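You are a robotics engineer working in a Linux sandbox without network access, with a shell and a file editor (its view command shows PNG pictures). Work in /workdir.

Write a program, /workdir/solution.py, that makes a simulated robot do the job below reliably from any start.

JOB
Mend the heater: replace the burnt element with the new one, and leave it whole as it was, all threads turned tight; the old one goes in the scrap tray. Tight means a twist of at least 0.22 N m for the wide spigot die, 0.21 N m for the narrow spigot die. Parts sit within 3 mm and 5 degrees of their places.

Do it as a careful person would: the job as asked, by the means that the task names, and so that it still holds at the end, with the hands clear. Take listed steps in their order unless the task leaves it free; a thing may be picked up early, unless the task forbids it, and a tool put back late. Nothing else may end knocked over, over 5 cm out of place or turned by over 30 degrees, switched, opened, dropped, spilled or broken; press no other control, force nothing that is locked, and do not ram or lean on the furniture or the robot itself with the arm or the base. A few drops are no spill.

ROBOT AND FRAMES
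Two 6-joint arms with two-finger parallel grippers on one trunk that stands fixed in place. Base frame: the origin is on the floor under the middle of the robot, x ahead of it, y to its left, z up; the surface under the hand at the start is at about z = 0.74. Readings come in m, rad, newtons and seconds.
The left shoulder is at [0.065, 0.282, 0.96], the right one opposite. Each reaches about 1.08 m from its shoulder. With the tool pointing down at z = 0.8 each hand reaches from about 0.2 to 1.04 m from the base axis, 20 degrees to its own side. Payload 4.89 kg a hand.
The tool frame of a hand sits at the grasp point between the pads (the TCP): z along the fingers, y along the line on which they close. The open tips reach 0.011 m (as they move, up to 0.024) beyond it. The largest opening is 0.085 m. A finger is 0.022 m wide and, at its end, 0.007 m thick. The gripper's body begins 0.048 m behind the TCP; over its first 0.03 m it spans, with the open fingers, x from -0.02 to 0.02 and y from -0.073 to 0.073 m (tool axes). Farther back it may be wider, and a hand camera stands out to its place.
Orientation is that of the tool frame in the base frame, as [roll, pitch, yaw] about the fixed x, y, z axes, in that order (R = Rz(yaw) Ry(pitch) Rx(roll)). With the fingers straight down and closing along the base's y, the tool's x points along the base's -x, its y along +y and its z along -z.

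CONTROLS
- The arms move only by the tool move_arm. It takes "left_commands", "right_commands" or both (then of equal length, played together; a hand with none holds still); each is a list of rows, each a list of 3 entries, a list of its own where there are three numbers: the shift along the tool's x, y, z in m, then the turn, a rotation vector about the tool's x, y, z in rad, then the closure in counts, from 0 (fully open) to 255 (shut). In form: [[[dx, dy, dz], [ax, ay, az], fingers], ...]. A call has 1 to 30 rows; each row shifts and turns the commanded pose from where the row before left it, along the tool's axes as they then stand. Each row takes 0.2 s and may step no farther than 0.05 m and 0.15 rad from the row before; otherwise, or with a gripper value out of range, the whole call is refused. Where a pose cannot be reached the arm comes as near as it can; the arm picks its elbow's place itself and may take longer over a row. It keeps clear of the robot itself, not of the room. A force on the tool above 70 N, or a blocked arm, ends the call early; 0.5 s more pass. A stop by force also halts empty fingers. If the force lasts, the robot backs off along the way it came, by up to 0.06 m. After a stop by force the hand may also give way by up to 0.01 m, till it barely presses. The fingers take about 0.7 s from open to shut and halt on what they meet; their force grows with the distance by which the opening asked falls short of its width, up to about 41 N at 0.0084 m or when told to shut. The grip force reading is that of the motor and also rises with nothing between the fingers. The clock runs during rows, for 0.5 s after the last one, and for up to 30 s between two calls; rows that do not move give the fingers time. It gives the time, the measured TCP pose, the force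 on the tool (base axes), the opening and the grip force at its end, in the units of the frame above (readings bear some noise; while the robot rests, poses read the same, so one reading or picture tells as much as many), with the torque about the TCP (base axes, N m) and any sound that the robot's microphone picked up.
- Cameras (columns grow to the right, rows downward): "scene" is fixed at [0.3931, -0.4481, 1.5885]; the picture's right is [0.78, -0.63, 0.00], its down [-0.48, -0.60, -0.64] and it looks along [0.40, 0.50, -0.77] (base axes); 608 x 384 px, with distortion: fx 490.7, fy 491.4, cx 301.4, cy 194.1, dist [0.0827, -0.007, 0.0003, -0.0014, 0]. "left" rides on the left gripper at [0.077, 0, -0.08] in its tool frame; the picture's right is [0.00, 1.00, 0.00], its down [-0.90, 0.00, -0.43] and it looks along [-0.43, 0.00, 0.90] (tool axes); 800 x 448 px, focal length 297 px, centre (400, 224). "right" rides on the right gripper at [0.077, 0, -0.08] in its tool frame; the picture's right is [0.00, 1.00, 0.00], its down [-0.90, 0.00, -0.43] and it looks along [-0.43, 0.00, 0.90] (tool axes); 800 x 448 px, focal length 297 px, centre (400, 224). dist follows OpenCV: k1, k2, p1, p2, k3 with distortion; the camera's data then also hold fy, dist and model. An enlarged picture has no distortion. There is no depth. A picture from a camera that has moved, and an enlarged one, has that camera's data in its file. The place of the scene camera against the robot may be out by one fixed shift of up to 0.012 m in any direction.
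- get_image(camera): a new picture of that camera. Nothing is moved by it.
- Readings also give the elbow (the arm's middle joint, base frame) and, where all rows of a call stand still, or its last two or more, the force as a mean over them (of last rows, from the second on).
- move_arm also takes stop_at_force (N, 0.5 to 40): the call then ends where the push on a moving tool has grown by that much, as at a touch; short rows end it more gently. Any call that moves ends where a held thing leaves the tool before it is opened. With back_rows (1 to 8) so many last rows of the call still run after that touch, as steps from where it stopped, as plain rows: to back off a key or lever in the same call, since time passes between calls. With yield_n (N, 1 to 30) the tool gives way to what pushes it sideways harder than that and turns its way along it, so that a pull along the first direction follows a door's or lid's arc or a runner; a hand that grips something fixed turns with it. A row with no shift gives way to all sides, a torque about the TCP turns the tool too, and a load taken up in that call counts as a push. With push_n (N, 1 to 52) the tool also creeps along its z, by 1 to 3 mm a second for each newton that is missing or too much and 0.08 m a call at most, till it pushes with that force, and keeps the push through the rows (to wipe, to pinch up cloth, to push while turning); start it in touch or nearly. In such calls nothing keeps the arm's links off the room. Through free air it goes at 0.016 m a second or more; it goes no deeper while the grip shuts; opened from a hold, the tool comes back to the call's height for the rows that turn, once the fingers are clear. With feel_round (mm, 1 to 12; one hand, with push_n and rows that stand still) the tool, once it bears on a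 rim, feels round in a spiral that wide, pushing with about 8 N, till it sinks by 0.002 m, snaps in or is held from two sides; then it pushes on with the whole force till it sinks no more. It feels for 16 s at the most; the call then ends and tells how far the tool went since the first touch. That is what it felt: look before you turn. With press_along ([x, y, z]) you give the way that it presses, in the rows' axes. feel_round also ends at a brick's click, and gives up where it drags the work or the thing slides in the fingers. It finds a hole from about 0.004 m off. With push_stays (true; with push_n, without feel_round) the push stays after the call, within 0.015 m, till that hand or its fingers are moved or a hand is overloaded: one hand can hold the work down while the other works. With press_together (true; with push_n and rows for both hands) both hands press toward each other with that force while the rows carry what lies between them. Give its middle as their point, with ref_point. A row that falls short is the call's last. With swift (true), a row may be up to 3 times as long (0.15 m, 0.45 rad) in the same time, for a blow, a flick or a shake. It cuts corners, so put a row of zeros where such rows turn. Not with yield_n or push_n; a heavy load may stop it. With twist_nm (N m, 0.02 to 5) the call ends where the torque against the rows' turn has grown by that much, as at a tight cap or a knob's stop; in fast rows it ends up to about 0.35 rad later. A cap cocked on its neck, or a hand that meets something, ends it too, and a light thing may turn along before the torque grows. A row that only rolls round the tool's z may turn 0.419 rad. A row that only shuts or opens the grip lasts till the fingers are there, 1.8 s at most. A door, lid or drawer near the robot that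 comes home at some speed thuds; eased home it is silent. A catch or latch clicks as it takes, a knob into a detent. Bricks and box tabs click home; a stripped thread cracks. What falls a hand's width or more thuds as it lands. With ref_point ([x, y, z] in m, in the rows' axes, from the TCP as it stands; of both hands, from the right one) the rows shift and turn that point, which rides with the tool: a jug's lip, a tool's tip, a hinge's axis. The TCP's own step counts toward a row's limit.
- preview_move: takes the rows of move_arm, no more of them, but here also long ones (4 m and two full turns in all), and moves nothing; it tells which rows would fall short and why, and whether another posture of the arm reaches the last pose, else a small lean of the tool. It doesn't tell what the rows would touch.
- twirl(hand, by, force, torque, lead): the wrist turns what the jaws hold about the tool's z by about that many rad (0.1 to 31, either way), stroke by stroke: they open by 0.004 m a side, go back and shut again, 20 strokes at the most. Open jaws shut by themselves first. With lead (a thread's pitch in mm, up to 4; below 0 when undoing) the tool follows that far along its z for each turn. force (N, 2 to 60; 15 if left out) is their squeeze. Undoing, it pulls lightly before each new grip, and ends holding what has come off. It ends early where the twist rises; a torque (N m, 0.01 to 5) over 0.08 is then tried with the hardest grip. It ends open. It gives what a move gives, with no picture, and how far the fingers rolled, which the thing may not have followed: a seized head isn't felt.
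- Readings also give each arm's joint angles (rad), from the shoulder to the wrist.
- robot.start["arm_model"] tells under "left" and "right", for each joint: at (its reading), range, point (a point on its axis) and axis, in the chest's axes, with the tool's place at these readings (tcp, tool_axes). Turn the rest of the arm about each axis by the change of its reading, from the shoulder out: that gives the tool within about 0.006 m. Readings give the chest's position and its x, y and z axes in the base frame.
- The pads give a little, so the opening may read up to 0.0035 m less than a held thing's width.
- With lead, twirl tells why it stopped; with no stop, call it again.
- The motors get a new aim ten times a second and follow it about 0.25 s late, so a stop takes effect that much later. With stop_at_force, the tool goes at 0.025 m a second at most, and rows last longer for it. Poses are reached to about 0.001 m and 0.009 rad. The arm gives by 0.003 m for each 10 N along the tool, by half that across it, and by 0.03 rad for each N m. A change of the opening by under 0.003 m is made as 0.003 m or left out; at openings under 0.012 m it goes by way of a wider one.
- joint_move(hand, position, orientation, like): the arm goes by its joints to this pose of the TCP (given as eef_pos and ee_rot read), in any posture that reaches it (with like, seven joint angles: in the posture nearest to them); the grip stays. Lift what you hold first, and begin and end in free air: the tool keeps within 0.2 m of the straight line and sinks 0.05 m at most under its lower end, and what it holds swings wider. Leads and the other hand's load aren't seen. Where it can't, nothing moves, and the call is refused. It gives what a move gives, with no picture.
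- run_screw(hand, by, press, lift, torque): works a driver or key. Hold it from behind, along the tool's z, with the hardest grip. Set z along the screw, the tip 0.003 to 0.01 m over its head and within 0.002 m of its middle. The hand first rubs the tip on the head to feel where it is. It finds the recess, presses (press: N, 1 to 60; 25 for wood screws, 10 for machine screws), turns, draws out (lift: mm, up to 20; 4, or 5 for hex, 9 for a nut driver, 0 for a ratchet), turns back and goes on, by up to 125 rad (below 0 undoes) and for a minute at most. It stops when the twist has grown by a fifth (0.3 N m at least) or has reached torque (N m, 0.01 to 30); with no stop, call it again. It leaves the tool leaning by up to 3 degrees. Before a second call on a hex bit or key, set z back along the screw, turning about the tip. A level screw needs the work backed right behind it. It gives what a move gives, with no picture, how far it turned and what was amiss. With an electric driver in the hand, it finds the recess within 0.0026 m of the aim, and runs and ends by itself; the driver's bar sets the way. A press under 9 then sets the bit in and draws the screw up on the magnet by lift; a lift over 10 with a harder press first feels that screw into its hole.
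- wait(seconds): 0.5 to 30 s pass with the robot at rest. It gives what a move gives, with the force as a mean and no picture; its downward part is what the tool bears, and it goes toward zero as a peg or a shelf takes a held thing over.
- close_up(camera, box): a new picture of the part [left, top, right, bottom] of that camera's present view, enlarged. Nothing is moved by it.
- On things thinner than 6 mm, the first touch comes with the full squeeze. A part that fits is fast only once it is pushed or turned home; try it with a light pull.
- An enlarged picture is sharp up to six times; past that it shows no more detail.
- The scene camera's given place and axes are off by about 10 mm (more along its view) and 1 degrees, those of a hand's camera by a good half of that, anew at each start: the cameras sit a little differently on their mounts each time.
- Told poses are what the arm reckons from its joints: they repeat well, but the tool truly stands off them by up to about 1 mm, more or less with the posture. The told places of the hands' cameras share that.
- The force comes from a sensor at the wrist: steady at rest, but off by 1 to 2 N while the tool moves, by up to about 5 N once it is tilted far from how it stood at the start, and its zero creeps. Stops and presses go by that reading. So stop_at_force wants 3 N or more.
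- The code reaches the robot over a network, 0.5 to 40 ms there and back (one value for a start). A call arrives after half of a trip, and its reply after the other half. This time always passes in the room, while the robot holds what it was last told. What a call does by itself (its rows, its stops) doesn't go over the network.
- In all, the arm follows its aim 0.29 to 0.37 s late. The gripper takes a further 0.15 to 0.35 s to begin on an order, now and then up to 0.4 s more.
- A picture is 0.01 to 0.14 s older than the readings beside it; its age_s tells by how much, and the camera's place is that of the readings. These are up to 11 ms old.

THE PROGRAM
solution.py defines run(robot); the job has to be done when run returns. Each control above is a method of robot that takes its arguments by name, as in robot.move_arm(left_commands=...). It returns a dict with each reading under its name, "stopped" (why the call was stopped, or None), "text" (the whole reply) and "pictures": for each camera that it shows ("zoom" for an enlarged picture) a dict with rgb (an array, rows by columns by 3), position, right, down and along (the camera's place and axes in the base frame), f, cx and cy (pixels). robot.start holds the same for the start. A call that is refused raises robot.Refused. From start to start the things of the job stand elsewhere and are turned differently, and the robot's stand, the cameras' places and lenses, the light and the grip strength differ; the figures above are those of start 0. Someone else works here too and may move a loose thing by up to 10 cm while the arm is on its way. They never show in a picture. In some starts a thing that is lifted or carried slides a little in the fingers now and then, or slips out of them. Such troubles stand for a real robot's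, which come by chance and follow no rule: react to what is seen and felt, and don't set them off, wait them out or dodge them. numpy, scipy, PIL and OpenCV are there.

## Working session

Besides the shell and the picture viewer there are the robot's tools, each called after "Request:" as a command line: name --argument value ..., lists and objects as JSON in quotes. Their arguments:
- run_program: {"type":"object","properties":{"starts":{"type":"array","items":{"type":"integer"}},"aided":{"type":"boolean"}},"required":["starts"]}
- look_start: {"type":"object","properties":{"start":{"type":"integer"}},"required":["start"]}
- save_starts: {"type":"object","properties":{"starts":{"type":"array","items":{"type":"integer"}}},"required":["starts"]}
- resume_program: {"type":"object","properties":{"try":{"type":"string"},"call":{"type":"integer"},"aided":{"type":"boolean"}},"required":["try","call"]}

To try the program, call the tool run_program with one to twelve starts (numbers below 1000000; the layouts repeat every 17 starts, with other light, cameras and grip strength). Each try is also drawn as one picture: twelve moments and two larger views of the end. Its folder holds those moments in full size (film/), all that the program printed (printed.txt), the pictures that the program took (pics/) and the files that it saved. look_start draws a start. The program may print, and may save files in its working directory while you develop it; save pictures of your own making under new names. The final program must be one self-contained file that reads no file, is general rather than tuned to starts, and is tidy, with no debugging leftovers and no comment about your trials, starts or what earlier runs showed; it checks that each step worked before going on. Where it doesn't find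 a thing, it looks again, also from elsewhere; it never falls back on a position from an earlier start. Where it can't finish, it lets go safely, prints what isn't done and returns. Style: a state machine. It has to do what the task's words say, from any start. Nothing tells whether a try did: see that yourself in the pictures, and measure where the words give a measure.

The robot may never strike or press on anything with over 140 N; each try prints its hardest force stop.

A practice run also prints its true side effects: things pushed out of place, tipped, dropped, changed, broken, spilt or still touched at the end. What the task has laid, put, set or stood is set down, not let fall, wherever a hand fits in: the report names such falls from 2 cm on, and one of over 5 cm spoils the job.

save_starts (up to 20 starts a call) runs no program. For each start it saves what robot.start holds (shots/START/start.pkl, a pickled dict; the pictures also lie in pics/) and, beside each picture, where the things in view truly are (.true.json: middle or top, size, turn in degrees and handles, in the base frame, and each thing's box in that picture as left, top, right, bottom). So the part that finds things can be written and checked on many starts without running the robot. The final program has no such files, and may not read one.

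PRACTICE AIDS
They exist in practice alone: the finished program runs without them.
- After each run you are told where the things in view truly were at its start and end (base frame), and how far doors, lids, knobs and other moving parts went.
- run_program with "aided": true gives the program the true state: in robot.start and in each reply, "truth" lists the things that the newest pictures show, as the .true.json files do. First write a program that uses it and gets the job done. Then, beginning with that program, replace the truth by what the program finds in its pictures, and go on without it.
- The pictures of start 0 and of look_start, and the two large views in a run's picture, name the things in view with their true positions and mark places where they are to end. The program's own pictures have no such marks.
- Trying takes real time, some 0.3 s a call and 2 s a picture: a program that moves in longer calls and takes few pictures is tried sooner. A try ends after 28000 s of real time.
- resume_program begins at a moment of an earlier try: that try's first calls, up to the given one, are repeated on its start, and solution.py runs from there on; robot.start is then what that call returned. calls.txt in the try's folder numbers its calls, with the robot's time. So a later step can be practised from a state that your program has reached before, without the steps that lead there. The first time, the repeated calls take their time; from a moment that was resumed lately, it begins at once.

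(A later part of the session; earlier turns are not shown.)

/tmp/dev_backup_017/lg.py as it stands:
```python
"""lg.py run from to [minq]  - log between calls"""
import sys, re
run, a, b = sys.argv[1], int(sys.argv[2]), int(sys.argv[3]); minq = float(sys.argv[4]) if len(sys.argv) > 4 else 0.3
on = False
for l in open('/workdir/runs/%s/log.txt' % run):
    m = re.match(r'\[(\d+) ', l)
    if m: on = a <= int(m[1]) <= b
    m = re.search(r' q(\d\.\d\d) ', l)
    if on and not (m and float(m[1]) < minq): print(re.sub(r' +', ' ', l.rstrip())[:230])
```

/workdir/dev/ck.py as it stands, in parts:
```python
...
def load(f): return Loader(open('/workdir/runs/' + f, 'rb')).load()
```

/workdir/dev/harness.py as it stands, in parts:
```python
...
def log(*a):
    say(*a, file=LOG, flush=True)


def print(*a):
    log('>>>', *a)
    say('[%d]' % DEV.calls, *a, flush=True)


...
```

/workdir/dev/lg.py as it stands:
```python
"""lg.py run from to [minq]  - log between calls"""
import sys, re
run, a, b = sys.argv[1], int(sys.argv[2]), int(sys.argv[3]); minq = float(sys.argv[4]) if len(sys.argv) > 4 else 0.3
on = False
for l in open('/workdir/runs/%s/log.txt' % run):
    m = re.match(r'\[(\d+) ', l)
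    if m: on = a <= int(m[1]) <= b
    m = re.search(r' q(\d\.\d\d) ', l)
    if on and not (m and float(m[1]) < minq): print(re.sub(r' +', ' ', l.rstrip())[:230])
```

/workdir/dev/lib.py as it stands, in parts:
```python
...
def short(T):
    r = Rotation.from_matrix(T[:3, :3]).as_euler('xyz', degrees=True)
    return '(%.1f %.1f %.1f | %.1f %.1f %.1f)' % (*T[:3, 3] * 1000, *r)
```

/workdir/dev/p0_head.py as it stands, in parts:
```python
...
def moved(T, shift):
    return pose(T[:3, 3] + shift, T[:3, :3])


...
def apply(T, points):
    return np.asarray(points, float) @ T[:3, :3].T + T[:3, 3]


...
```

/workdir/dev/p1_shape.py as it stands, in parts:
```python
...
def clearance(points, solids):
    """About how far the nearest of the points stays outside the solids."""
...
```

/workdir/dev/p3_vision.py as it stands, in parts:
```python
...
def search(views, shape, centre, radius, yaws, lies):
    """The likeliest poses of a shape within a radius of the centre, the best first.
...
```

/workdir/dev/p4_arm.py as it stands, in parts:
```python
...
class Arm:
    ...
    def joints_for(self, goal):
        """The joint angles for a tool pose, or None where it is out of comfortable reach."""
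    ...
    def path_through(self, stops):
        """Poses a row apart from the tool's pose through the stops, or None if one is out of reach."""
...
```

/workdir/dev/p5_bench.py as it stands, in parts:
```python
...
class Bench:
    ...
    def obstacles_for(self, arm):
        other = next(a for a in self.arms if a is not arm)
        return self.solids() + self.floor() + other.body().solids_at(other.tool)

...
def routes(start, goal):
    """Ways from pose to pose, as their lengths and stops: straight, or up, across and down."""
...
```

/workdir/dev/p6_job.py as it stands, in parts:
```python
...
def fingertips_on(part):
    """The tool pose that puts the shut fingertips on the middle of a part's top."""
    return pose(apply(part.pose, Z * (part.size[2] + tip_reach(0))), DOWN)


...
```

```bash
cd /workdir && python3 dev/lg.py 033_start116 205 250 | cut -c1-260; echo; python3 dev/lg.py 033_start120 300 440 0.3 | cut -c1-200 | head -120
```

```text
[207 t365 r648] UNCLIP heat shield MAT right
 pull [ 0.7348 -0.029 0.8171] [ 4.1 1. -4. ] 0.0559
 pull [ 0.7348 -0.029 0.8171] [ 5.3 1.5 -7.9] 0.0559
 pull [ 0.7348 -0.029 0.8171] [ 6.2 2.2 -11.8] 0.0559
 !! call 222 heard: pop
 pull [ 0.734 -0.0289 0.8261] [ 1.3 -0.3 -1.3] 0.0559 heard: pop
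[224 t393 r742] LIFT heat shield MAT right
 free? 0.9
 fit p37 heat shield IN_GRIP q0.81 s0.90 (734.6 -28.8 820.9 | 0.0 -0.0 90.4) d=[-0.3 -0.2 0. 0.5 -0.2 -0.1] col=[147 169 173]
[227 t396 r747] SET_DOWN heat shield MAT right
 !! call 228 stopped in row 11 (right hand): the held thing left the tool; the commanded pose is now the measured one
>>> SET_DOWN: the right hand was stopped on its way
[228 t399 r752] RECOVER heat shield MAT right
[230 t402 r755] FIND_FALLEN heat shield MAT right
 fit p38 heat shield LEVEL q0.86 s1.00 (689.7 -141.1 751.3 | 0.0 -0.0 89.5) d=[-1. -1.1 0.3 0. -0. -9.5] col=[212 243 249]
 fit p39,40 heat shield LEVEL q0.79 s1.00 (690.0 -141.1 750.4 | -0.0 -0.0 89.4) d=[-0. -0.3 -0.6 -0.3 -0.2 -1.2] col=[121 136 129]
 fit p39,40 heat shield ASKEW q0.79 s1.00 (690.2 -141.0 750.2 | -0.3 -0.2 89.4) d=[ 0.1 -0.5 -1.1 -4.8 -2.9 -0.7] col=[121 136 129]
[237 t412 r767] TAKE_STOCK heat shield MAT right
[237 t412 r767] CHOOSE heat shield MAT right
[237 t412 r767] PLAN flat plate MAT right
[237 t412 r769] AIM flat plate MAT left
 fit p41 heater IN_FIXTURE q0.87 s1.00 (734.5 40.4 780.8 | -0.0 -0.0 90.1) d=[ 1.3 -0.4 -0. -0. -0. -5.9] col=[176 185 178]
[241 t422 r776] TAKE flat plate MAT left
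[250 t432 r788] LIFT flat plate MAT left
 free? 2.0
 fit p42 flat plate IN_GRIP q0.85 s0.89 (734.1 40.4 821.8 | -0.0 0.0 89.9) d=[-0. -0.1 0.2 -0.4 0.1 -3.4] col=[115 116 109]

[301 t466 r867] TAKE_STOCK burnt element TRAY right
[301 t466 r867] CHOOSE burnt element TRAY right
[301 t466 r867] PLAN new element HEATER right
[301 t466 r867] SIGHT new element HEATER right
 fit p50 heater IN_FIXTURE q0.91 s0.65 (684.2 40.4 779.0 | -0.0 -0.0 90.5) d=[-0. -0.2 -0. -0. -0. -1. ] col=[173 178 179]
[304 t470 r870] PLAN new element HEATER right
[304 t470 r870] AIM new element HEATER right
 fit p51,52 new element LEVEL q0.63 s0.90 (750.1 -165.3 749.0 | 0.0 0.0 -93.4) d=[-0.1 -0.5 -0. 0.1 0.1 -3.4] col=[236 231 217]
 fit p51,52 new element ASKEW q0.63 s0.90 (750.3 -164.3 747.8 | 0.3 -0.2 -93.4) d=[-1.1 -0.4 -0.9 5.5 -3.6 -3.6] col=[235 231 217]
[309 t478 r878] TAKE new element HEATER right
 fit p53 new element BETWEEN_PADS q0.68 s0.79 (750.5 -165.5 748.2 | 0.0 0.0 -93.3) d=[ 0.2 0.4 -0.8 0.2 0.2 1.6] col=[191 181 164]
 fit p53 new element ASKEW q0.70 s0.81 (750.4 -164.7 746.7 | -0.7 -1.5 -93.2) d=[ -0.6 0.3 -2.2 -12.5 -26.2 2.6] col=[194 184 166]
 fit p54 new element BETWEEN_PADS q0.70 s0.58 (750.2 -165.5 748.8 | 0.0 0.0 -93.2) d=[ 0.2 0.1 -0.2 0.3 0.3 3. ] col=[151 142 127]
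 fit p54 new element ASKEW q0.71 s0.58 (750.3 -164.3 747.0 | 0.2 -2.1 -93.2) d=[ -1. 0.1 -2. 2.6 -35.9 3. ] col=[151 144 129]
[320 t490 r890] LIFT new element HEATER right
 free? 1.0
 fit p55 new element IN_GRIP q0.60 s0.58 (750.2 -165.5 784.2 | 0.0 0.1 -93.1) d=[ 0.2 0.1 -0.1 0.2 -0.1 2.1] col=[169 160 143]
 fit p55 new element SLID q0.71 s0.59 (750.2 -164.1 782.0 | -0.1 -2.0 -93.1) d=[ -1.2 0.1 -2.3 -1.4 -37. 2.5] col=[171 162 144]
[323 t493 r895] SEAT new element HEATER right
 fit p56 new element IN_GRIP q0.78 s0.58 (684.8 -27.0 819.5 | 0.1 -0.3 90.4) d=[ 0.1 0.3 -0. 0.3 0.4 1.7] col=[163 155 138]
 fit p56 new element SLID q0.79 s0.58 (684.6 -27.0 819.7 | 0.1 0.4 90.3) d=[ 0.1 0.4 0.3 0.4 11.5 0.5] col=[163 155 138]
 seat 5.2732 [ 0.1 -0.6 -1.2]
 bore 4.4732 [-1.7 -2.2 6.4]
 !! call 331 the right tool went since the first touch: [-0.0013, -0.006, -0.0049] | stopped in row 3 (right hand): it sank and bears again, or is held from two sides; the commanded pose is now the me
 felt -0.5268 [ -5.2907 1.1443 -34.7 ] [ 1.4 -0.3 -0.2] the right tool went since the first touch: [-0.0013, -0.006, -0.0049] | stopped in row 3 (right hand): it sank and bears again, or is held from 
[333 t520 r941] VERIFY new element HEATER right
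 fit p57,58 new element ON_SEAT q0.79 s0.89 (683.2 -29.1 788.4 | -0.2 -2.0 90.3) d=[ -1.5 1.6 3.4 -3.4 -34.1 -2.6] col=[221 212 192]
 fit p59 heater IN_FIXTURE q0.48 s1.00 (683.3 39.6 779.0 | -0.0 -0.0 89.6) d=[ -0.8 1. 0. -0. -0. -15.7] col=[125 119 101]
 fit p57,58 new element ON_SEAT q0.78 s0.90 (683.0 -29.2 788.4 | -0.0 -1.9 90.2) d=[ -0.8 -0.2 3.4 -0.1 -33.6 11.4] col=[222 212 192]
>>> VERIFY: the new element does not sit on its seat
[339 t523 r947] RECOVER new element HEATER right
[341 t527 r949] TAKE_STOCK new element HEATER right
 fit p60 new element LEVEL q0.43 s1.00 (694.3 -47.5 749.0 | -0.0 -0.0 89.4) d=[-1.8 2.7 0. -0. -0. -0.7] col=[254 245 227]
 fit p60 new element ASKEW q0.52 s1.00 (692.8 -45.6 752.8 | 0.3 2.3 88.5) d=[ 0.1 4.1 3.8 5.2 40.6 -16.1] col=[254 247 228]
 fit p60 new element LEVEL q0.41 s1.00 (673.0 140.7 768.8 | -90.0 -0.0 -90.1) d=[ 3.4 -0. 0.3 -0.1 23.6 -0. ] col=[179 180 168]
 fit p60 new element ASKEW q0.45 s1.00 (672.7 140.7 769.5 | -90.5 -0.6 -92.2) d=[ 3.4 -0.7 0. -8.8 61.1 -10.9] col=[172 170 160]
 fit p60 new element LEVEL q0.37 s1.00 (694.5 -45.5 771.0 | 180.0 0.0 90.8) d=[ 0.3 -4. -0. -0. -0. 16.4] col=[212 204 185]
 fit p60 new element ASKEW q0.43 s1.00 (692.6 -45.0 772.2 | 178.2 -1.5 91.2) d=[ 0.9 -5.8 -1.2 -31.8 26. 10.6] col=[170 160 143]
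 fit p63 new element LEVEL q0.64 s1.00 (668.8 -16.0 768.8 | 90.0 -0.0 90.6) d=[-0.3 -0. -0.7 -0. 11.1 0.2] col=[234 241 243]
 fit p63 new element ASKEW q0.73 s1.00 (665.4 -15.6 769.5 | 89.8 -1.7 90.0) d=[ 0.1 0.7 -4.1 -3.9 -0.8 29.1] col=[242 247 251]
 fit p64,65 new element LEVEL q0.38 s1.00 (665.5 -15.5 769.0 | 90.0 0.0 89.7) d=[-0.5 0.2 0. 0. -5.2 -0.1] col=[234 241 242]
 fit p64,65 new element ASKEW q0.44 s1.00 (665.4 -15.6 770.9 | 89.7 0.6 89.7) d=[ 0. 1.4 0. -2.1 -4.3 -40. ] col=[235 241 244]
 fit p66 new element LEVEL q0.48 s1.00 (682.6 -61.5 749.0 | 0.0 0.0 86.8) d=[ -1.9 2.3 0. 0. 0. -44.8] col=[249 240 218]
 fit p66 new element ASKEW q0.53 s1.00 (682.1 -59.6 754.2 | 2.0 6.4 88.2) d=[ 0. 2.9 5.2 35.3 110.6 -22.5] col=[249 241 218]
 fit p66 new element ASKEW q0.37 s1.00 (673.6 -22.2 769.4 | 89.5 -1.4 92.5) d=[-2.3 0.6 2.4 -9.5 0.2 24.7] col=[81 76 67]
 fit p66 new element LEVEL q0.66 s1.00 (669.0 119.8 768.8 | -90.0 0.0 -90.4) d=[ 0.9 0. -3.2 0.1 -15. 0.1] col=[103 106 102]
 fit p66 new element ASKEW q0.67 s1.00 (666.6 120.4 768.7 | -90.0 0.3 -90.5) d=[ 0.3 0.1 -5.7 -0. -13. 4.7] col=[113 113 109]
 fit p66 new element LEVEL q0.45 s1.00 (682.2 -62.2 771.1 | -180.0 0.0 87.2) d=[-2.6 -2.7 -0.1 0.1 -0. 39. ] col=[153 145 127]
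 fit p66 new element ASKEW q0.66 s1.00 (683.3 -53.5 780.7 | -177.4 5.4 88.6) d=[ 6.1 -1.7 -9.7 46.7 -93.8 16.2] col=[151 142 126]
 fit p66 new element LEVEL q0.44 s1.00 (685.3 -46.0 768.8 | -90.0 -0.0 96.5) d=[ -3.3 -0. -3.4 0. -46.4 -0. ] col=[167 159 142]
 fit p66 new element ASKEW q0.43 s1.00 (685.1 -45.5 769.6 | -88.8 0.5 96.3) d=[ -2.7 -0.8 -3.3 20.7 -43.7 9.4] col=[171 163 147]
 fit p66 new element LEVEL q0.56 s1.00 (671.4 142.1 768.8 | -90.0 0.0 -91.4) d=[-1.5 0. -0.9 -0.1 1.7 0.1] col=[145 114 96]
 fit p66 new element ASKEW q0.63 s1.00 (671.0 142.7 768.8 | -88.8 1.8 -92.1) d=[-2.1 -0. -1.3 21.5 15.3 30.4] col=[150 118 99]
 fit p67,68 new element LEVEL q0.30 s1.00 (666.8 122.0 768.8 | -90.0 0.0 -90.0) d=[-2.2 -0. -2.2 -0.1 -6.5 0. ] col=[145 142 129]
 fit p60,63,66 new element ASKEW q0.78 s1.00 (683.2 -31.5 785.7 | -0.0 -1.9 90.3) d=[ 0.2 -0.8 -3.3 -0.6 -33.9 -25.1] col=[249 240 219]
 fit p69,70 new element ASKEW q0.88 s1.00 (682.9 -32.1 784.8 | 1.0 -1.8 90.1) d=[-0.6 0.4 -0.8 17.2 2.3 -4.1] col=[215 204 184]
[364 t591 r1295] CHOOSE new element HEATER right
[364 t591 r1295] PLAN new element MAT right
[364 t591 r1296] AIM new element MAT right
 fit p71,72 new element ASKEW q0.87 s0.88 (683.1 -31.9 784.7 | 0.7 -2.6 90.3) d=[ 0.1 -0.2 -0.1 -5. -13.8 4.3] col=[233 222 200]
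[369 t596 r1300] TAKE new element MAT right
 fit p73 new element BETWEEN_PADS q0.83 s0.80 (683.1 -31.8 784.8 | 0.7 -2.6 90.3) d=[ 0.1 -0.1 0.1 -0.4 0.4 -0.1] col=[175 163 148]
 fit p74 new element BETWEEN_PADS q0.84 s0.57 (682.8 -31.9 784.9 | 0.7 -2.6 90.3) d=[ 0. 0.3 0.1 -0. 0.1 -1.7] col=[163 155 137]
[380 t607 r1311] LIFT new element MAT right
 free? 0.8
 fit p75 new element IN_GRIP q0.81 s0.58 (682.5 -31.8 818.9 | 0.7 -2.6 90.1) d=[ 0.5 -0.3 -0.1 -0.5 -0.2 -3.5] col=[173 164 146]
[383 t609 r1315] SET_DOWN new element MAT right
 fit p76 new element IN_GRIP q0.80 s0.58 (787.9 -81.2 784.6 | -0.1 0.1 90.2) d=[-0.3 -0. 0.1 -0.2 0.4 0.4] col=[156 146 130]
 fit p76 new element SLID q0.80 s0.58 (788.0 -81.0 785.0 | -0.1 0.4 90.2) d=[-0.1 -0.1 0.6 -1.6 5.7 1.1] col=[156 146 131]
[391 t620 r1330] VERIFY new element MAT right
 fit p77,78 new element LEVEL q0.74 s0.88 (786.8 -81.0 748.7 | 0.0 0.0 89.8) d=[ 0.2 0.6 -0.3 0.1 0.3 -5.4] col=[205 195 175]
 fit p77,78 new element ASKEW q0.74 s0.88 (786.8 -81.0 748.9 | 0.3 0.5 89.8) d=[ 0.1 0.6 -0.1 4.9 8.7 -6.3] col=[205 195 175]
[395 t623 r1333] TAKE_STOCK new element MAT right
[395 t623 r1333] CHOOSE new element MAT right
[395 t623 r1333] PLAN new element HEATER right
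[395 t623 r1333] SIGHT new element HEATER right
 fit p79 heater IN_FIXTURE q0.91 s0.65 (683.2 39.8 779.0 | -0.0 -0.0 89.6) d=[ 0.2 0.1 -0. -0. -0. -0.2] col=[169 175 176]
[398 t627 r1337] PLAN new element HEATER right
[398 t627 r1337] AIM new element HEATER right
 fit p80,81 new element LEVEL q0.73 s0.88 (786.9 -80.6 748.7 | 0.0 0.0 89.8) d=[ 0.3 -0.1 -0.3 0.1 0.2 -0.1] col=[221 211 189]
 fit p80,81 new element ASKEW q0.74 s0.88 (786.8 -80.7 748.7 | 0.3 0.3 89.8) d=[ 0.3 -0. -0. 4.8 4.2 -0.9] col=[221 211 190]
[403 t631 r1341] TAKE new element HEATER right
 fit p82 new element BETWEEN_PADS q0.77 s0.81 (787.0 -80.4 748.4 | 0.0 0.1 89.8) d=[ 0.2 -0.1 -0.3 -0. 0.8 -0.5] col=[184 173 152]
 fit p82 new element ASKEW q0.85 s0.81 (787.0 -81.0 748.2 | -0.0 1.2 89.9) d=[-0.3 -0.1 -0.5 -0.4 20.1 1.2] col=[185 174 153]
 fit p83 new element BETWEEN_PADS q0.67 s0.58 (787.3 -80.8 748.7 | -0.0 0.1 89.9) d=[-0.2 -0.3 0.1 -0.1 0.7 2. ] col=[150 140 123]
 fit p83 new element ASKEW q0.79 s0.58 (787.5 -81.5 748.5 | -0.3 1.3 90.2) d=[-0.8 -0.5 -0.1 -5.1 22.5 6.6] col=[150 140 123]
[414 t642 r1353] LIFT new element HEATER right
 free? 0.9
 fit p84 new element IN_GRIP q0.85 s0.59 (787.0 -80.9 784.1 | 0.0 0.2 89.9) d=[ 0.6 0. -0.2 0. 0.4 1.7] col=[159 149 131]
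[417 t645 r1358] SEAT new element HEATER right
 fit p85 new element IN_GRIP q0.77 s0.58 (683.3 -28.1 819.7 | -0.0 0.2 89.9) d=[-0.3 -0.3 0.1 -0.4 0.6 -1.1] col=[159 150 134]
 fit p85 new element SLID q0.79 s0.58 (683.4 -28.2 819.8 | -0.1 0.6 89.9) d=[-0.5 -0.4 0.1 -1.1 7.6 0.4] col=[158 150 134]
 seat -0.4077 [ 0.4 -1.2 -0.1]
[425 t659 r1375] VERIFY new element HEATER right
 fit p86,87 new element ON_SEAT q0.78 s0.88 (682.7 -28.2 783.8 | -0.0 0.4 89.4) d=[-0. -0.1 -1.2 -0.5 6.7 -2.8] col=[203 194 176]
[429 t662 r1378] TAKE_STOCK new element HEATER right
[429 t662 r1378] CHOOSE new element HEATER right
[429 t662 r1379] PLAN flat plate HEATER right
[429 t662 r1379] SIGHT flat plate HEATER left
 fit p88 heater IN_FIXTURE q0.71 s1.00 (683.2 39.8 780.2 | -0.0 -0.0 89.7) d=[-0. -0.1 -0. -0. -0. 2.3] col=[152 146 126]
[433 t671 r1384] PLAN flat plate HEATER left
[433 t671 r1384] AIM flat plate HEATER left
 fit p89,90 flat plate LEVEL q0.84 s0.96 (576.0 279.8 750.3 | -0.0 -0.0 91.0) d=[ 0.1 0.1 0.1 -0. -0.5 -0.1] col=[231 237 228]
[438 t676 r1389] TAKE flat plate HEATER left
 fit p91 flat plate BETWEEN_PADS q0.91 s1.00 (576.2 279.7 750.0 | -0.0 -0.1 91.0) d=[-0.1 -0.2 -0.3 -0.5 -0.9 -0.1] col=[171 175 168]
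 fit p92 flat plate BETWEEN_PADS q0.88 s0.89 (576.7 279.8 750.1 | -0.0 -0.1 91.2) d=[-0.1 -0.7 -0.2 -0.4 -0.4 3.1] col=[149 153 138]
```

```bash
cd /workdir/dev && cat ck.py && cat > t12.py <<'E'
from ck import *
job, *_ = load('runs/033_start114/ck/400_RECOVER.pkl'); b = job.bench; arm = job.right
T = fingertips_on(b.shield); over = moved(T, Z*0.014)
print(short(arm.tool), arm.gap, arm.wrist, short(over))
for dz in (-0.012, 0, 0.014, 0.03, 0.06, 0.1):
  for dx in (-0.004, 0, 0.004, 0.01, 0.02, 0.04):
    print(dz, dx, arm.joints_for(moved(T, Z*dz + X*dx)))
print(arm.limits)
solids, outline = b.obstacles_for(arm), arm.outline()
room = lambda T: clearance(apply(T, outline), solids)
print(room(arm.tool), room(over))
for length, stops in sorted(routes(arm.tool, over), key=lambda r: r[0]):
    path = arm.path_through(stops)
    print(round(length,3), None if path is None else min(room(T) for T in path))
E
python3 t12.py
```

```text
from lib import *
import types, enum
class R:  # stand-in robot
    class Refused(Exception): pass
class Loader(pickle.Unpickler):
    def persistent_load(self, p): return R if p[0] == 'robot' else eval(p[1])
def load(f): return Loader(open('/workdir/runs/' + f, 'rb')).load()Traceback (most recent call last):
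  File "/workdir/dev/t12.py", line 2, in <module>
    job, *_ = load('runs/033_start114/ck/400_RECOVER.pkl'); b = job.bench; arm = job.right
              ~~~~^^^^^^^^^^^^^^^^^^^^^^^^^^^^^^^^^^^^^^^^
  File "/workdir/dev/ck.py", line 7, in load
    def load(f): return Loader(open('/workdir/runs/' + f, 'rb')).load()
                               ~~~~^^^^^^^^^^^^^^^^^^^^^^^^^^^^
FileNotFoundError: [Errno 2] No such file or directory: '/workdir/runs/runs/033_start114/ck/400_RECOVER.pkl'
```

```bash
cd /workdir && python3 dev/lg.py 033_start122 325 420 0.3 | cut -c1-220 | head -90; python3 dev/lg.py 033_start122 520 622 0.3 | cut -c1-200
```

```text
[326 t553 r989] VERIFY new element HEATER right
 fit p56,57 new element ON_SEAT q0.85 s0.90 (686.6 -30.0 786.6 | 0.2 -1.2 91.5) d=[ -1.6 -0.5 0.2 3.7 -20.2 7.5] col=[240 233 218]
[330 t556 r994] TAKE_STOCK new element HEATER right
[330 t556 r994] CHOOSE new element HEATER right
[330 t556 r994] PLAN flat plate HEATER right
[330 t556 r994] SIGHT flat plate HEATER left
 fit p58 heater IN_FIXTURE q0.43 s1.00 (685.1 40.1 779.9 | 0.0 0.0 91.0) d=[ 0.4 -0.4 0. 0. 0. -0.2] col=[137 137 118]
[334 t565 r1001] PLAN flat plate HEATER left
[334 t565 r1002] AIM flat plate HEATER left
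 fit p59,60 flat plate LEVEL q0.79 s0.97 (574.0 277.8 749.9 | -0.0 -0.0 90.7) d=[ 0. 0.1 -0. -0.3 -0.5 -0.6] col=[190 200 202]
 fit p59,60 flat plate ASKEW q0.80 s0.97 (574.1 277.8 749.9 | -1.0 -0.1 90.7) d=[ 0. -0.1 0.1 -16.4 -0.9 -0.3] col=[191 199 203]
[339 t571 r1009] TAKE flat plate HEATER left
 fit p61 flat plate BETWEEN_PADS q0.87 s1.00 (573.7 277.8 749.9 | -0.0 -0.1 90.7) d=[-0. 0.3 0. -0.3 -1.4 0.8] col=[180 187 183]
 fit p62 flat plate BETWEEN_PADS q0.76 s0.89 (574.1 277.6 749.8 | -0.0 -0.1 90.8) d=[-0.2 -0.1 -0.1 -0.4 -1.2 2. ] col=[136 142 137]
 fit p62 flat plate ASKEW q0.76 s0.89 (574.2 277.6 749.8 | -1.1 -0.2 90.8) d=[ -0.2 -0.2 -0. -19.6 -3.1 1.6] col=[137 144 139]
[350 t584 r1022] LIFT flat plate HEATER left
 free? 1.8
 fit p63 flat plate IN_GRIP q0.74 s0.89 (574.0 277.4 785.6 | -0.2 -0.1 90.9) d=[ 0.3 -0.6 -0.1 -1.1 -0.5 1.2] col=[150 154 146]
 fit p63 flat plate SLID q0.74 s0.89 (574.1 277.4 785.6 | -0.8 -0.1 90.9) d=[ 0.2 -0.7 -0.1 -11.5 -0. 1.3] col=[151 155 146]
[353 t588 r1029] SEAT flat plate HEATER left
 fit p64 flat plate IN_GRIP q0.78 s0.89 (685.0 40.7 821.3 | -0.2 -0.1 90.7) d=[ 0. 0.4 0. 0.1 0.3 -3.4] col=[122 124 107]
 fit p64 flat plate SLID q0.78 s0.89 (685.0 40.7 821.3 | -0.3 -0.1 90.7) d=[ 0. 0.4 0.1 -2. 0.5 -3.7] col=[122 124 108]
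 seat 3.508 [ 0.1 0.2 -1.1]
 bore 3.308 [-2.1 1.4 6.3]
 !! call 361 the left tool went since the first touch: [-0.0021, -0.0009, 0.0001] | stopped in row 3 (left hand): it sank and bears again, or is held from two sides; the commanded pose is now the measured one
 felt 3.408 [ -0.5487 2.8105 -22.5 ] [ 1.9 0.3 -0.9] the left tool went since the first touch: [-0.0021, -0.0009, 0.0001] | stopped in row 3 (left hand): it sank and bears again, or is held from two sides; the commanded 
 !! call 362 the left tool went since the first touch: [0.0012, 0.0021, -0.0002] | stopped in row 3 (left hand): it sank and bears again, or is held from two sides; the commanded pose is now the measured one
 felt 3.008 [ 1.4308 1.6741 -22.9 ] [-0.2 -0.7 0.2] the left tool went since the first touch: [0.0012, 0.0021, -0.0002] | stopped in row 3 (left hand): it sank and bears again, or is held from two sides; the commanded po
 !! call 363 the left tool went since the first touch: [0.0012, -0.0021, -0.0002] | stopped in row 3 (left hand): it sank and bears again, or is held from two sides; the commanded pose is now the measured one
 felt 2.808 [ -0.5944 0.3109 -23.1 ] [-0.4 -1. 1.4] the left tool went since the first touch: [0.0012, -0.0021, -0.0002] | stopped in row 3 (left hand): it sank and bears again, or is held from two sides; the commanded p
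 !! call 364 the left tool went since the first touch: [-0.0025, 0.0019, -0.0004] | stopped in row 3 (left hand): it sank and bears again, or is held from two sides; the commanded pose is now the measured one
 felt 2.108 [ 1.7527 2.8685 -23.8 ] [ 2. -1.1 -1.1] the left tool went since the first touch: [-0.0025, 0.0019, -0.0004] | stopped in row 3 (left hand): it sank and bears again, or is held from two sides; the commanded p
>>> SEAT: the flat plate does not go onto its seat
[364 t630 r1132] RECOVER flat plate HEATER left
[366 t633 r1140] SET_DOWN flat plate MAT left
 fit p65 flat plate IN_GRIP q0.43 s0.89 (575.0 277.4 785.0 | -0.0 -0.1 90.2) d=[-0.3 0.1 -0. 0.3 -0.5 3.9] col=[131 134 124]
 fit p65 flat plate SLID q0.71 s0.89 (575.3 277.8 784.5 | -0.5 -3.5 90.0) d=[ 0.1 -0.2 -0.5 -8.6 -58.8 -0.7] col=[130 133 124]
[374 t648 r1157] VERIFY flat plate MAT left
 fit p66,67 flat plate LEVEL q0.80 s0.97 (576.8 278.1 749.9 | -0.0 -0.0 90.5) d=[-0.1 -1. 0. -0.3 -0.3 9. ] col=[211 220 225]
[378 t650 r1161] TAKE_STOCK flat plate MAT left
[378 t650 r1161] CHOOSE flat plate MAT left
[378 t650 r1161] PLAN flat plate HEATER left
[378 t650 r1161] SIGHT flat plate HEATER left
 fit p68 heater IN_FIXTURE q0.49 s1.00 (683.9 40.7 779.9 | -0.0 0.0 90.0) d=[ 0.6 1.2 0. -0. 0. -18. ] col=[152 151 133]
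[381 t655 r1165] PLAN flat plate HEATER left
[381 t655 r1165] AIM flat plate HEATER left
 fit p69,70 flat plate LEVEL q0.80 s0.97 (576.7 278.1 749.6 | -0.0 -0.0 90.5) d=[ 0. 0.1 -0.3 -0.3 -0.1 0.2] col=[230 242 247]
 fit p69,70 flat plate ASKEW q0.79 s0.97 (576.8 278.0 749.5 | -1.3 0.1 90.5) d=[ -0. -0. -0.4 -21.8 1.7 -0.2] col=[231 243 248]
[386 t661 r1171] TAKE flat plate HEATER left
 fit p71 flat plate BETWEEN_PADS q0.87 s1.00 (576.4 278.0 749.8 | -0.0 -0.1 90.6) d=[-0.1 0.3 0.2 -0.2 -1.6 0.2] col=[148 155 150]
 fit p72 flat plate BETWEEN_PADS q0.76 s0.89 (577.6 278.0 749.7 | -0.1 -0.1 90.9) d=[-0.1 -0.9 0.1 -0.6 -1.2 5.8] col=[135 139 132]
 fit p72 flat plate ASKEW q0.76 s0.89 (577.8 278.0 749.8 | -1.3 -0.2 90.9) d=[ -0. -1.1 0.2 -22.4 -3.1 5.6] col=[139 143 137]
[397 t673 r1183] LIFT flat plate HEATER left
 free? 2.3
 fit p73 flat plate IN_GRIP q0.77 s0.89 (577.6 278.1 785.7 | -0.1 -0.1 91.0) d=[ 0.4 0.1 -0.1 -0.4 -0.7 1.9] col=[136 139 133]
 fit p73 flat plate SLID q0.76 s0.89 (577.6 278.1 785.6 | -0.5 -0.2 91.0) d=[ 0.4 0. -0.1 -7.3 -1.7 1.7] col=[137 140 134]
[400 t677 r1189] SEAT flat plate HEATER left
 fit p74 flat plate IN_GRIP q0.81 s0.89 (682.5 39.8 822.0 | -0.3 0.1 89.9) d=[-0.2 -0.1 0. -0.5 -0.2 -3.5] col=[126 129 112]
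 seat 2.9472 [ 0.1 -0.1 0. ]
 bore 2.4472 [-1. 0.9 6.2]
 !! call 408 the left tool went since the first touch: [-0.0009, -0.002, -0.0028] | stopped in row 3 (left hand): it sank and bears again, or is held from two sides; the commanded pose is now the measured one
 felt -0.5528 [ -1.7999 0.6004 -27.5 ] [ 0.8 0.6 -0.8] the left tool went since the first touch: [-0.0009, -0.002, -0.0028] | stopped in row 3 (left hand): it sank and bears again, or is held from two sides; the commande
[410 t702 r1244] VERIFY flat plate HEATER left
 fit p75,76 flat plate ON_SEAT q0.67 s0.97 (684.2 39.2 794.1 | -0.1 -0.1 91.0) d=[-1.5 -0.3 0.2 -2.5 -2. 17. ] col=[169 178 178]
[414 t704 r1247] TAKE_STOCK flat plate HEATER left
[414 t704 r1247] CHOOSE flat plate HEATER left
[414 t704 r1247] PLAN heat shield HEATER left
[414 t704 r1247] SIGHT heat shield HEATER right
 fit p77 heater IN_FIXTURE q0.72 s1.00 (683.8 38.6 780.4 | -0.0 0.0 91.1) d=[-2.1 0.2 -0. -0. 0. 18.3] col=[246 252 253]
[418 t713 r1254] PLAN heat shield HEATER right
[418 t713 r1254] AIM heat shield HEATER right
 fit p78,79 heat shield LEVEL q0.90 s0.99 (580.3 -34.2 749.9 | 0.0 0.0 90.5) d=[ 0.1 0. -0.5 0.1 0. -0.1] col=[212 239 254]
[520 t877 r1538] VERIFY wide die HEATER left
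 fit p93,94 wide die ON_SEAT q0.64 s0.83 (683.9 40.2 803.8 | -0.1 -0.3 -0.0) d=[-0.2 0.6 -0.1 -2. -4.5 -0. ] col=[157 122 55]
[524 t879 r1542] TAKE_STOCK wide die HEATER left
[524 t879 r1542] CHOOSE wide die HEATER left
[524 t879 r1542] PLAN narrow die HEATER left
[524 t879 r1542] SIGHT narrow die HEATER left
 fit p95 heater IN_FIXTURE q0.60 s0.98 (683.4 40.6 779.9 | 0.0 -0.0 89.5) d=[ 1. 0.7 -0. 0. -0. -28.4] col=[172 137 62]
[527 t885 r1547] PLAN narrow die HEATER left
[527 t885 r1547] AIM narrow die HEATER left
 fit p96,97 narrow die LEVEL q0.67 s0.99 (623.4 175.1 750.1 | -0.0 0.0 -0.0) d=[ 0.3 0.1 0.2 -0. 0.1 -0. ] col=[61 62 58]
 fit p96,97 narrow die ASKEW q0.67 s0.99 (623.3 175.1 750.1 | -0.0 0.1 0.0) d=[0.2 0.1 0.5 0. 1.1 0. ] col=[61 62 57]
[532 t891 r1554] TAKE narrow die HEATER left
 fit p98 narrow die BETWEEN_PADS q0.68 s1.00 (623.2 175.0 750.1 | -0.0 0.0 -0.0) d=[-0.1 -0.1 -0. -0.2 0.2 0. ] col=[46 46 41]
 fit p98 narrow die ASKEW q0.67 s1.00 (623.2 175.0 750.0 | -0.1 0.1 -0.0) d=[-0.2 -0.1 -0. -1.2 1.9 -0. ] col=[46 46 41]
 fit p99 narrow die BETWEEN_PADS q0.76 s0.66 (623.4 175.1 749.9 | 0.0 0.0 0.0) d=[ 0.1 -0. -0.2 0.1 0.3 0. ] col=[45 45 41]
 fit p99 narrow die ASKEW q0.76 s0.66 (623.5 175.1 749.7 | 0.0 0.2 0.0) d=[ 0.1 0. -0.4 0.6 3.1 -0. ] col=[44 44 40]
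[543 t904 r1568] LIFT narrow die HEATER left
 free? 0.2
 fit p100 narrow die IN_GRIP q0.75 s0.67 (623.4 174.7 784.8 | -0.0 0.0 0.0) d=[ 0.1 -0.5 0. -0.3 -0.1 0.1] col=[44 43 39]
 fit p100 narrow die SLID q0.76 s0.67 (623.5 174.6 784.5 | 0.0 0.2 0.0) d=[ 0.3 -0.5 -0.3 0.3 2.7 0.2] col=[44 44 39]
[546 t907 r1575] SEAT narrow die HEATER left
 fit p101 narrow die IN_GRIP q0.72 s0.66 (684.0 107.4 819.9 | 0.0 0.0 0.0) d=[ 0.1 0.2 0. 0.4 0.4 -0. ] col=[41 39 34]
 fit p101 narrow die SLID q0.72 s0.66 (684.0 107.4 819.8 | 0.1 0.3 0.0) d=[ 0.1 0.3 -0.1 1.5 4.4 -0.1] col=[40 39 34]
 seat 1.1295 [ 0.3 0. -0.3]
[552 t916 r1589] SCREW narrow die HEATER left
 screw 3.221 [0.6839 0.1067 0.846 ] [-0.2 0.4 0.3] [-0.01 0.03 0. ] -2.95
 screw 9.135 [0.6849 0.1066 0.8444] [ 0.5 -0.5 1. ] [0.02 0.02 0.04] -2.957
 screw 15.045 [0.6837 0.1068 0.8432] [0.8 0.6 4.3] [-0.06 0.02 0.04] -2.953
 screw 20.951 [0.6847 0.1059 0.8413] [ 0.1 -0.2 3.4] [ 0.07 -0.01 0.02] -2.953
 screw 21.99 [0.6847 0.1065 0.841 ] [0.7 0.6 3.2] [-0.03 0.01 0.03] 1.918
 screw 23.789 [0.6848 0.1063 0.8407] [-0.2 -0.3 0.5] [ 0.01 -0.02 0.03] 0.119
 screw 25.594 [0.684 0.1061 0.8402] [ 0. -0.2 0.8] [0.03 0.03 0.03] -1.686
 screw 26.863 [0.6837 0.1065 0.8399] [0.3 0.7 0.8] [-0.08 0.04 0.03] -2.955
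 screw 28.385 [0.6839 0.1068 0.8394] [-0.2 -0.3 0.4] [-0.05 0.02 -0.16] 1.431
[594 t1007 r1752] TIGHTEN narrow die HEATER left
 tighten 1.838 -0.01
 tighten 1.817 0.16
 tighten 1.796 0.23
 tighten 1.768 0.27
 tighten 1.751 0.31
 tighten 1.742 0.32
 tighten 1.724 0.36
[606 t1020 r1777] VERIFY narrow die HEATER left
 fit p102,103 narrow die ON_SEAT q0.59 s0.82 (685.2 106.5 803.3 | 0.1 0.0 -0.0) d=[ 1.2 -0.1 -0.6 1.3 0.2 -0. ] col=[69 71 69]
[610 t1023 r1781] TAKE_STOCK narrow die HEATER left
[610 t1023 r1781] CHOOSE narrow die HEATER left
[610 t1023 r1781] CHECK narrow die HEATER left
 fit p104,105 scrap tray LEVEL q0.97 s1.00 (600.0 -203.1 750.1 | 0.0 -0.0 90.1) d=[-0.1 -0.8 0.2 0.6 -0.6 0.6] col=[164 93 91]
 fit p106,107 burnt element LEVEL q0.80 s1.00 (600.6 -278.1 753.5 | -0.0 0.0 89.8) d=[ 0.3 -0.2 -0.4 -0.4 0. -1.1] col=[163 136 102]
 fit p106,107 burnt element ASKEW q0.80 s1.00 (600.9 -278.2 753.2 | -0.8 -0.1 90.0) d=[ 0.2 -0.5 -0.7 -13. -2.7 1.4] col=[164 136 102]
 fit p108 heater IN_FIXTURE q0.59 s1.00 (683.8 39.5 780.4 | 0.0 -0.0 89.2) d=[-1.1 -0.4 -0. 0. -0. -5.7] col=[171 132 58]
>>> The heater is mended.
>>> done: calls 622 sim 1040.2 real 1798
```

```bash
cd /workdir/dev && sed -i "s#runs/033#033#" t12.py && python3 t12.py; cat seats.py; python3 seats.py 033 | cut -c1-250
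```

```text
(885.4 -33.9 849.9 | -179.8 -9.6 90.8) 0.0 1.805 (885.8 -26.8 849.9 | 180.0 0.0 180.0)
-0.012 -0.004 [0.2985 1.2973 0.     0.2957 1.5931 1.5708 0.2986]
-0.012 0 [0.2972 1.3313 0.     0.226  1.5574 1.5708 0.2973]
-0.012 0.004 None
-0.012 0.01 None
-0.012 0.02 None
-0.012 0.04 None
0 -0.004 [0.2985 1.2973 0.     0.2652 1.5625 1.5708 0.2986]
0 0 [0.2972 1.3355 0.     0.1868 1.5224 1.5708 0.2973]
0 0.004 None
0 0.01 None
0 0.02 None
0 0.04 None
0.014 -0.004 [0.2985 1.3011 0.     0.2216 1.5228 1.5708 0.2986]
0.014 0 None
0.014 0.004 None
0.014 0.01 None
0.014 0.02 None
0.014 0.04 None
0.03 -0.004 [0.2985 1.3164 0.     0.1492 1.4657 1.5708 0.2986]
0.03 0 None
0.03 0.004 None
0.03 0.01 None
0.03 0.02 None
0.03 0.04 None
0.06 -0.004 None
0.06 0 None
0.06 0.004 None
0.06 0.01 None
0.06 0.02 None
0.06 0.04 None
0.1 -0.004 None
0.1 0 None
0.1 0.004 None
0.1 0.01 None
0.1 0.02 None
0.1 0.04 None
[[-2.9671  2.9671]
 [-1.6581  1.9548]
 [ 0.      0.    ]
 [ 0.0349  2.8623]
 [-1.1519  4.7648]
 [-2.9671  2.9671]
 [-3.0543  3.0543]]
0.012940364101999058 0.013999995798938625
0.007 None
0.007 None
0.007 None
0.007 None
0.026 None
0.026 None
0.031 None
0.051 None
0.051 None
0.057 None
0.091 None
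0.091 None
0.097 None
0.15 None
0.15 None
0.157 None
0.207 None
0.231 None
0.24 None
0.24 None
0.247 None
0.257 None
0.297 None
0.357 None
0.447 None
import re, sys, glob, collections
D = collections.defaultdict(list)
for f in sorted(sum((glob.glob('/workdir/runs/%s*/log.txt' % r) for r in sys.argv[1:]), [])):
    part = None
    for l in open(f):
        m = re.match(r'\[\d+ t\d+ r\d+\] (\w+) (\w+ \w+)', l)
        if m: part = m[2]
        m = re.match(r' +(seat|felt) (\S+)', l)
        if m:
            if m[1] == 'seat': D[part].append([f.split('/')[3].replace('start', '')])
            D[part][-1].append('%.1f' % float(m[2]))
for p, v in D.items(): print(p, len(v), '| direct:', sorted(float(x[1]) for x in v if len(x) == 2)[::3], '| felt:', [' '.join(x) for x in v if len(x) > 2])
new element 13 | direct: [-1.3, -0.4, 4.9] | felt: ['033_113 2.2 -4.5', '033_115 4.8 -0.7', '033_120 5.3 -0.5', '033_122 4.2 -1.0']
flat plate 13 | direct: [-0.4, -0.2, -0.1, 0.1] | felt: ['033_122 3.5 3.4 3.0 2.8 2.1', '033_122 2.9 -0.6']
heat shield 16 | direct: [-0.8, -0.5, -0.3] | felt: ['033_112 15.6 4.4 0.2', '033_114 15.1 3.6 0.1', '033_114 15.1 0.5', '033_115 5.0 -0.2', '033_116 5.1 0.2', '033_117 4.7 -0.4', '033_118 15.2 2.9 0.3', '033_121 1.8 0.0']
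wide die 11 | direct: [-0.4, -0.3, -0.2, 0.1] | felt: []
narrow die 11 | direct: [-0.5, -0.3, -0.2, -0.0] | felt: []
```

```bash
cd /workdir/dev && cat > seats2.py <<'E'
import re, sys, glob
name = sys.argv[1]
for f in sorted(sum((glob.glob('/workdir/runs/%s*/log.txt' % r) for r in sys.argv[2:]), [])):
    out = None; heater = None
    for l in open(f):
        m = re.match(r'\[\d+ t\d+ r\d+\] (\w+) (\w+ \w+)', l)
        if m:
            if m[1] == 'SEAT' and name in m[2]: out = [f.split('/')[3].replace('start', ''), 'H' + heater]
            elif out and m[1] not in ('VERIFY', 'CLIP'): print(*out); out = None
            continue
        m = re.search(r'fit p\S+ (\w+(?: \w+)?) +([A-Z_]+) +q(\S+) s\S+ (\(.*?\))', l)
        if m and m[1] == 'heater': heater = m[4].replace('| 0.0 0.0', '').replace('| -0.0 0.0', '').replace('| -0.0 -0.0', '').replace('| 0.0 -0.0', '') + 'q' + m[3]
        if out is None: continue
        if m and m[1] != 'heater': out.append('\n     ' + m[2] + ' q' + m[3] + m[4])
        m = re.match(r' +(seat|felt|bore) (\S+) (\[.*?\])', l)
        if m: out.append('%s %.1f %s' % (m[1], float(m[2]), [round(float(v), 1) for v in m[3][1:-1].split()] if m[1] != 'seat' else ''))
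E
python3 seats2.py element 033 025 | cut -c1-200
```

```text
025_300 H(733.9 -9.7 780.1  90.0)q0.92
025_300 H(733.7 -9.6 780.1  90.0)q0.94 
     IN_GRIP q0.71(733.9 -77.2 818.9 | 0.1 -0.2 90.2) 
     SLID q0.75(734.1 -77.7 818.7 | -0.1 0.6 90.4) seat -0.3  
     ON_SEAT q0.81(734.0 -77.7 786.3 | -0.0 0.0 90.4)
025_301 H(884.2 40.4 780.4  90.1)q0.94 
     IN_GRIP q0.76(884.8 -27.4 820.4 | 0.6 -0.3 90.2) 
     SLID q0.76(884.9 -27.4 820.7 | 0.4 0.3 90.2) seat -1.1  
     ON_SEAT q0.65(884.8 -27.7 785.1 | 0.0 -0.2 89.4)
025_302 H(684.4 -60.0 780.6  89.6)q0.91 
     IN_GRIP q0.73(683.4 -128.2 821.2 | 0.2 -0.2 89.7) 
     SLID q0.75(683.4 -128.3 821.2 | 0.1 0.2 89.6) seat -0.8  
     ON_SEAT q0.81(684.3 -127.4 786.1 | -0.0 0.5 89.4)
025_303 H(734.4 40.5 779.5  90.9)q0.73 
     IN_GRIP q0.75(737.1 -27.2 817.9 | -0.1 0.0 90.8) 
     SLID q0.76(737.2 -27.8 817.8 | -0.2 1.3 91.0) seat -1.0  
     ON_SEAT q0.79(735.8 -27.2 785.1 | -0.1 -0.3 91.2)
025_304 H(634.3 -9.6 780.1  90.8)q0.90 
     IN_GRIP q0.73(636.0 -76.9 819.4 | 0.0 0.2 90.9) 
     SLID q0.74(636.0 -76.8 819.8 | -0.0 0.9 91.0) seat 3.6  bore 4.0 [-2.6, -1.6, 9.1] felt -1.2 [-0.4, 0.4, -35.3] 
     ON_SEAT q0.81(635.1 -78.0 786.1 | -0.2 0.4 90.5)
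025_306 H(783.4 39.9 780.2  89.0)q0.84 
     IN_GRIP q0.67(781.7 -28.4 819.4 | 0.0 0.4 89.8) 
     SLID q0.67(781.9 -28.5 819.8 | -0.1 1.3 89.9) seat -1.0  
     ON_SEAT q0.66(782.1 -28.0 786.1 | 0.0 0.2 88.8)
025_307 H(684.7 39.9 780.1  90.8)q0.84 
     IN_GRIP q0.60(685.7 -27.5 819.6 | -0.3 0.3 91.0) 
     SLID q0.62(685.6 -27.8 819.5 | -0.3 1.0 90.9) seat -0.9  
     ON_SEAT q0.65(685.8 -27.7 785.9 | -0.0 0.3 91.2)
025_308 H(635.0 40.0 780.3  90.5)q0.87
025_308 H(634.9 40.0 780.3  90.5)q0.86 
     IN_GRIP q0.65(636.0 -28.3 821.7 | -0.1 0.1 90.6) 
     SLID q0.64(635.9 -29.0 821.3 | -0.2 1.4 90.8) seat -1.1  
     ON_SEAT q0.72(635.6 -27.8 785.4 | -0.1 0.2 90.3)
025_310 H(734.4 40.0 779.3  90.6)q0.89 
     IN_GRIP q0.74(735.7 -26.9 818.2 | -0.0 -0.1 90.6) 
     SLID q0.74(735.7 -27.3 817.7 | -0.1 0.2 90.6) seat -0.1  
     ON_SEAT q0.78(734.5 -27.9 785.1 | -0.1 0.3 90.8)
025_311 H(734.7 40.7 779.9  90.0)q0.88 
     IN_GRIP q0.63(734.2 -27.2 820.6 | -0.2 -0.3 90.3) 
     SLID q0.62(734.2 -27.1 820.8 | -0.4 0.3 90.3) seat -1.0  
     ON_SEAT q0.67(734.4 -27.4 784.8 | -0.0 0.4 89.6)
033_112 H(784.5 39.1 779.5  90.5)q0.92 
     IN_GRIP q0.81(784.7 -28.5 819.0 | 0.1 0.2 90.5) seat 3.0  bore -2.0 [-1.0, 0.0, 5.5] 
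     ON_SEAT q0.79(784.6 -28.9 784.9 | 0.0 0.2 90.3)
033_113 H(734.3 -9.8 780.6  90.1)q0.80 
     IN_GRIP q0.65(733.4 -77.5 821.3 | 0.0 -0.2 90.7) 
     SLID q0.65(733.2 -76.7 822.4 | 0.1 -0.1 90.6) seat 2.2  bore 2.2 [-0.5, -0.5, 6.3] felt -4.5 [1.1, -0.4, -38.1] 
     ON_SEAT q0.69(735.2 -77.2 786.0 | 0.0 0.5 90.0)
033_114 H(884.5 40.3 780.5  91.0)q0.92 
     IN_GRIP q0.82(885.4 -27.6 821.5 | 0.2 -0.4 90.9) seat -1.0  
     ON_SEAT q0.69(886.2 -26.5 785.9 | -0.1 -0.3 90.7)
033_115 H(685.2 -59.7 780.6  91.0)q0.92 
     IN_GRIP q0.76(685.9 -128.0 821.5 | 0.0 -0.5 91.1) 
     SLID q0.75(686.0 -128.0 821.7 | -0.1 -0.2 91.2) seat 4.8  bore 4.9 [-1.3, -2.2, 7.4] felt -0.7 [-1.4, -0.8, -34.9] 
     ON_SEAT q0.72(685.0 -127.5 786.0 | -0.0 0.1 90.0)
033_116 H(734.0 39.1 781.0  90.2)q0.89 
     IN_GRIP q0.52(734.7 -28.0 819.9 | -0.1 0.2 90.0) 
     SLID q0.57(734.9 -30.2 818.5 | -0.1 2.5 90.3) seat 8.0  bore -2.5 [-1.4, -2.0, 7.1] 
     ON_SEAT q0.71(734.3 -28.6 786.7 | -0.0 0.4 90.0)
033_117 H(634.9 -10.3 780.2  90.6)q0.94 
     IN_GRIP q0.77(636.0 -78.3 821.1 | -0.2 -0.4 90.8) 
     SLID q0.79(636.0 -78.1 821.4 | -0.3 -0.0 90.8) seat 4.5  bore -1.1 [-2.3, -0.2, 8.1] 
     ON_SEAT q0.83(635.6 -78.5 786.0 | 0.1 0.4 90.6)
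033_118 H(683.9 -60.2 779.2  90.9)q0.89 
     IN_GRIP q0.70(684.7 -127.8 819.8 | -0.3 -0.1 90.5) 
     SLID q0.72(684.7 -129.0 819.0 | -0.5 1.5 90.7) seat 5.1  bore -0.2 [-2.5, -0.7, 7.9] 
     ON_SEAT q0.74(684.4 -128.0 785.4 | -0.1 0.4 90.2)
033_119 H(784.0 40.5 780.2  89.7)q0.94 
     IN_GRIP q0.81(782.0 -27.6 819.8 | 0.1 0.0 90.2) seat -0.9  
     ON_SEAT q0.77(782.5 -27.2 786.5 | -0.1 -0.6 89.5)
033_120 H(684.2 40.4 779.0  90.5)q0.91 
     IN_GRIP q0.78(684.8 -27.0 819.5 | 0.1 -0.3 90.4) 
     SLID q0.79(684.6 -27.0 819.7 | 0.1 0.4 90.3) seat 5.3  bore 4.5 [-1.7, -2.2, 6.4] felt -0.5 [-5.3, 1.1, -34.7] 
     ON_SEAT q0.79(683.2 -29.1 788.4 | -0.2 -2.0 90.3) 
     ON_SEAT q0.78(683.0 -29.2 788.4 | -0.0 -1.9 90.2)
033_120 H(683.2 39.8 779.0  89.6)q0.91 
     IN_GRIP q0.77(683.3 -28.1 819.7 | -0.0 0.2 89.9) 
     SLID q0.79(683.4 -28.2 819.8 | -0.1 0.6 89.9) seat -0.4  
     ON_SEAT q0.78(682.7 -28.2 783.8 | -0.0 0.4 89.4)
033_121 H(634.1 40.6 780.3  90.5)q0.88 
     IN_GRIP q0.84(633.8 -27.7 820.1 | 0.0 0.2 90.1) seat -1.3  
     ON_SEAT q0.80(634.8 -27.1 786.3 | -0.0 0.3 90.0)
033_122 H(684.8 39.6 780.4  91.1)q0.89 
     IN_GRIP q0.72(685.9 -28.5 821.7 | 0.0 0.2 91.3) 
     SLID q0.72(686.0 -29.3 821.5 | -0.3 1.6 91.5) seat 4.2  bore 4.1 [-1.5, -0.9, 6.8] felt -1.0 [-2.1, -1.0, -34.8] 
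     ON_SEAT q0.85(686.6 -30.0 786.6 | 0.2 -1.2 91.5)
033_123 H(735.0 39.2 779.7  90.5)q0.90 
     IN_GRIP q0.73(735.6 -30.0 819.1 | -0.2 0.3 90.7) 
     SLID q0.77(735.6 -30.3 819.1 | -0.4 0.8 90.7) seat 4.9  bore 0.4 [-3.0, -1.3, 9.0] 
     ON_SEAT q0.82(734.7 -28.6 785.6 | 0.0 -0.2 90.5)
```

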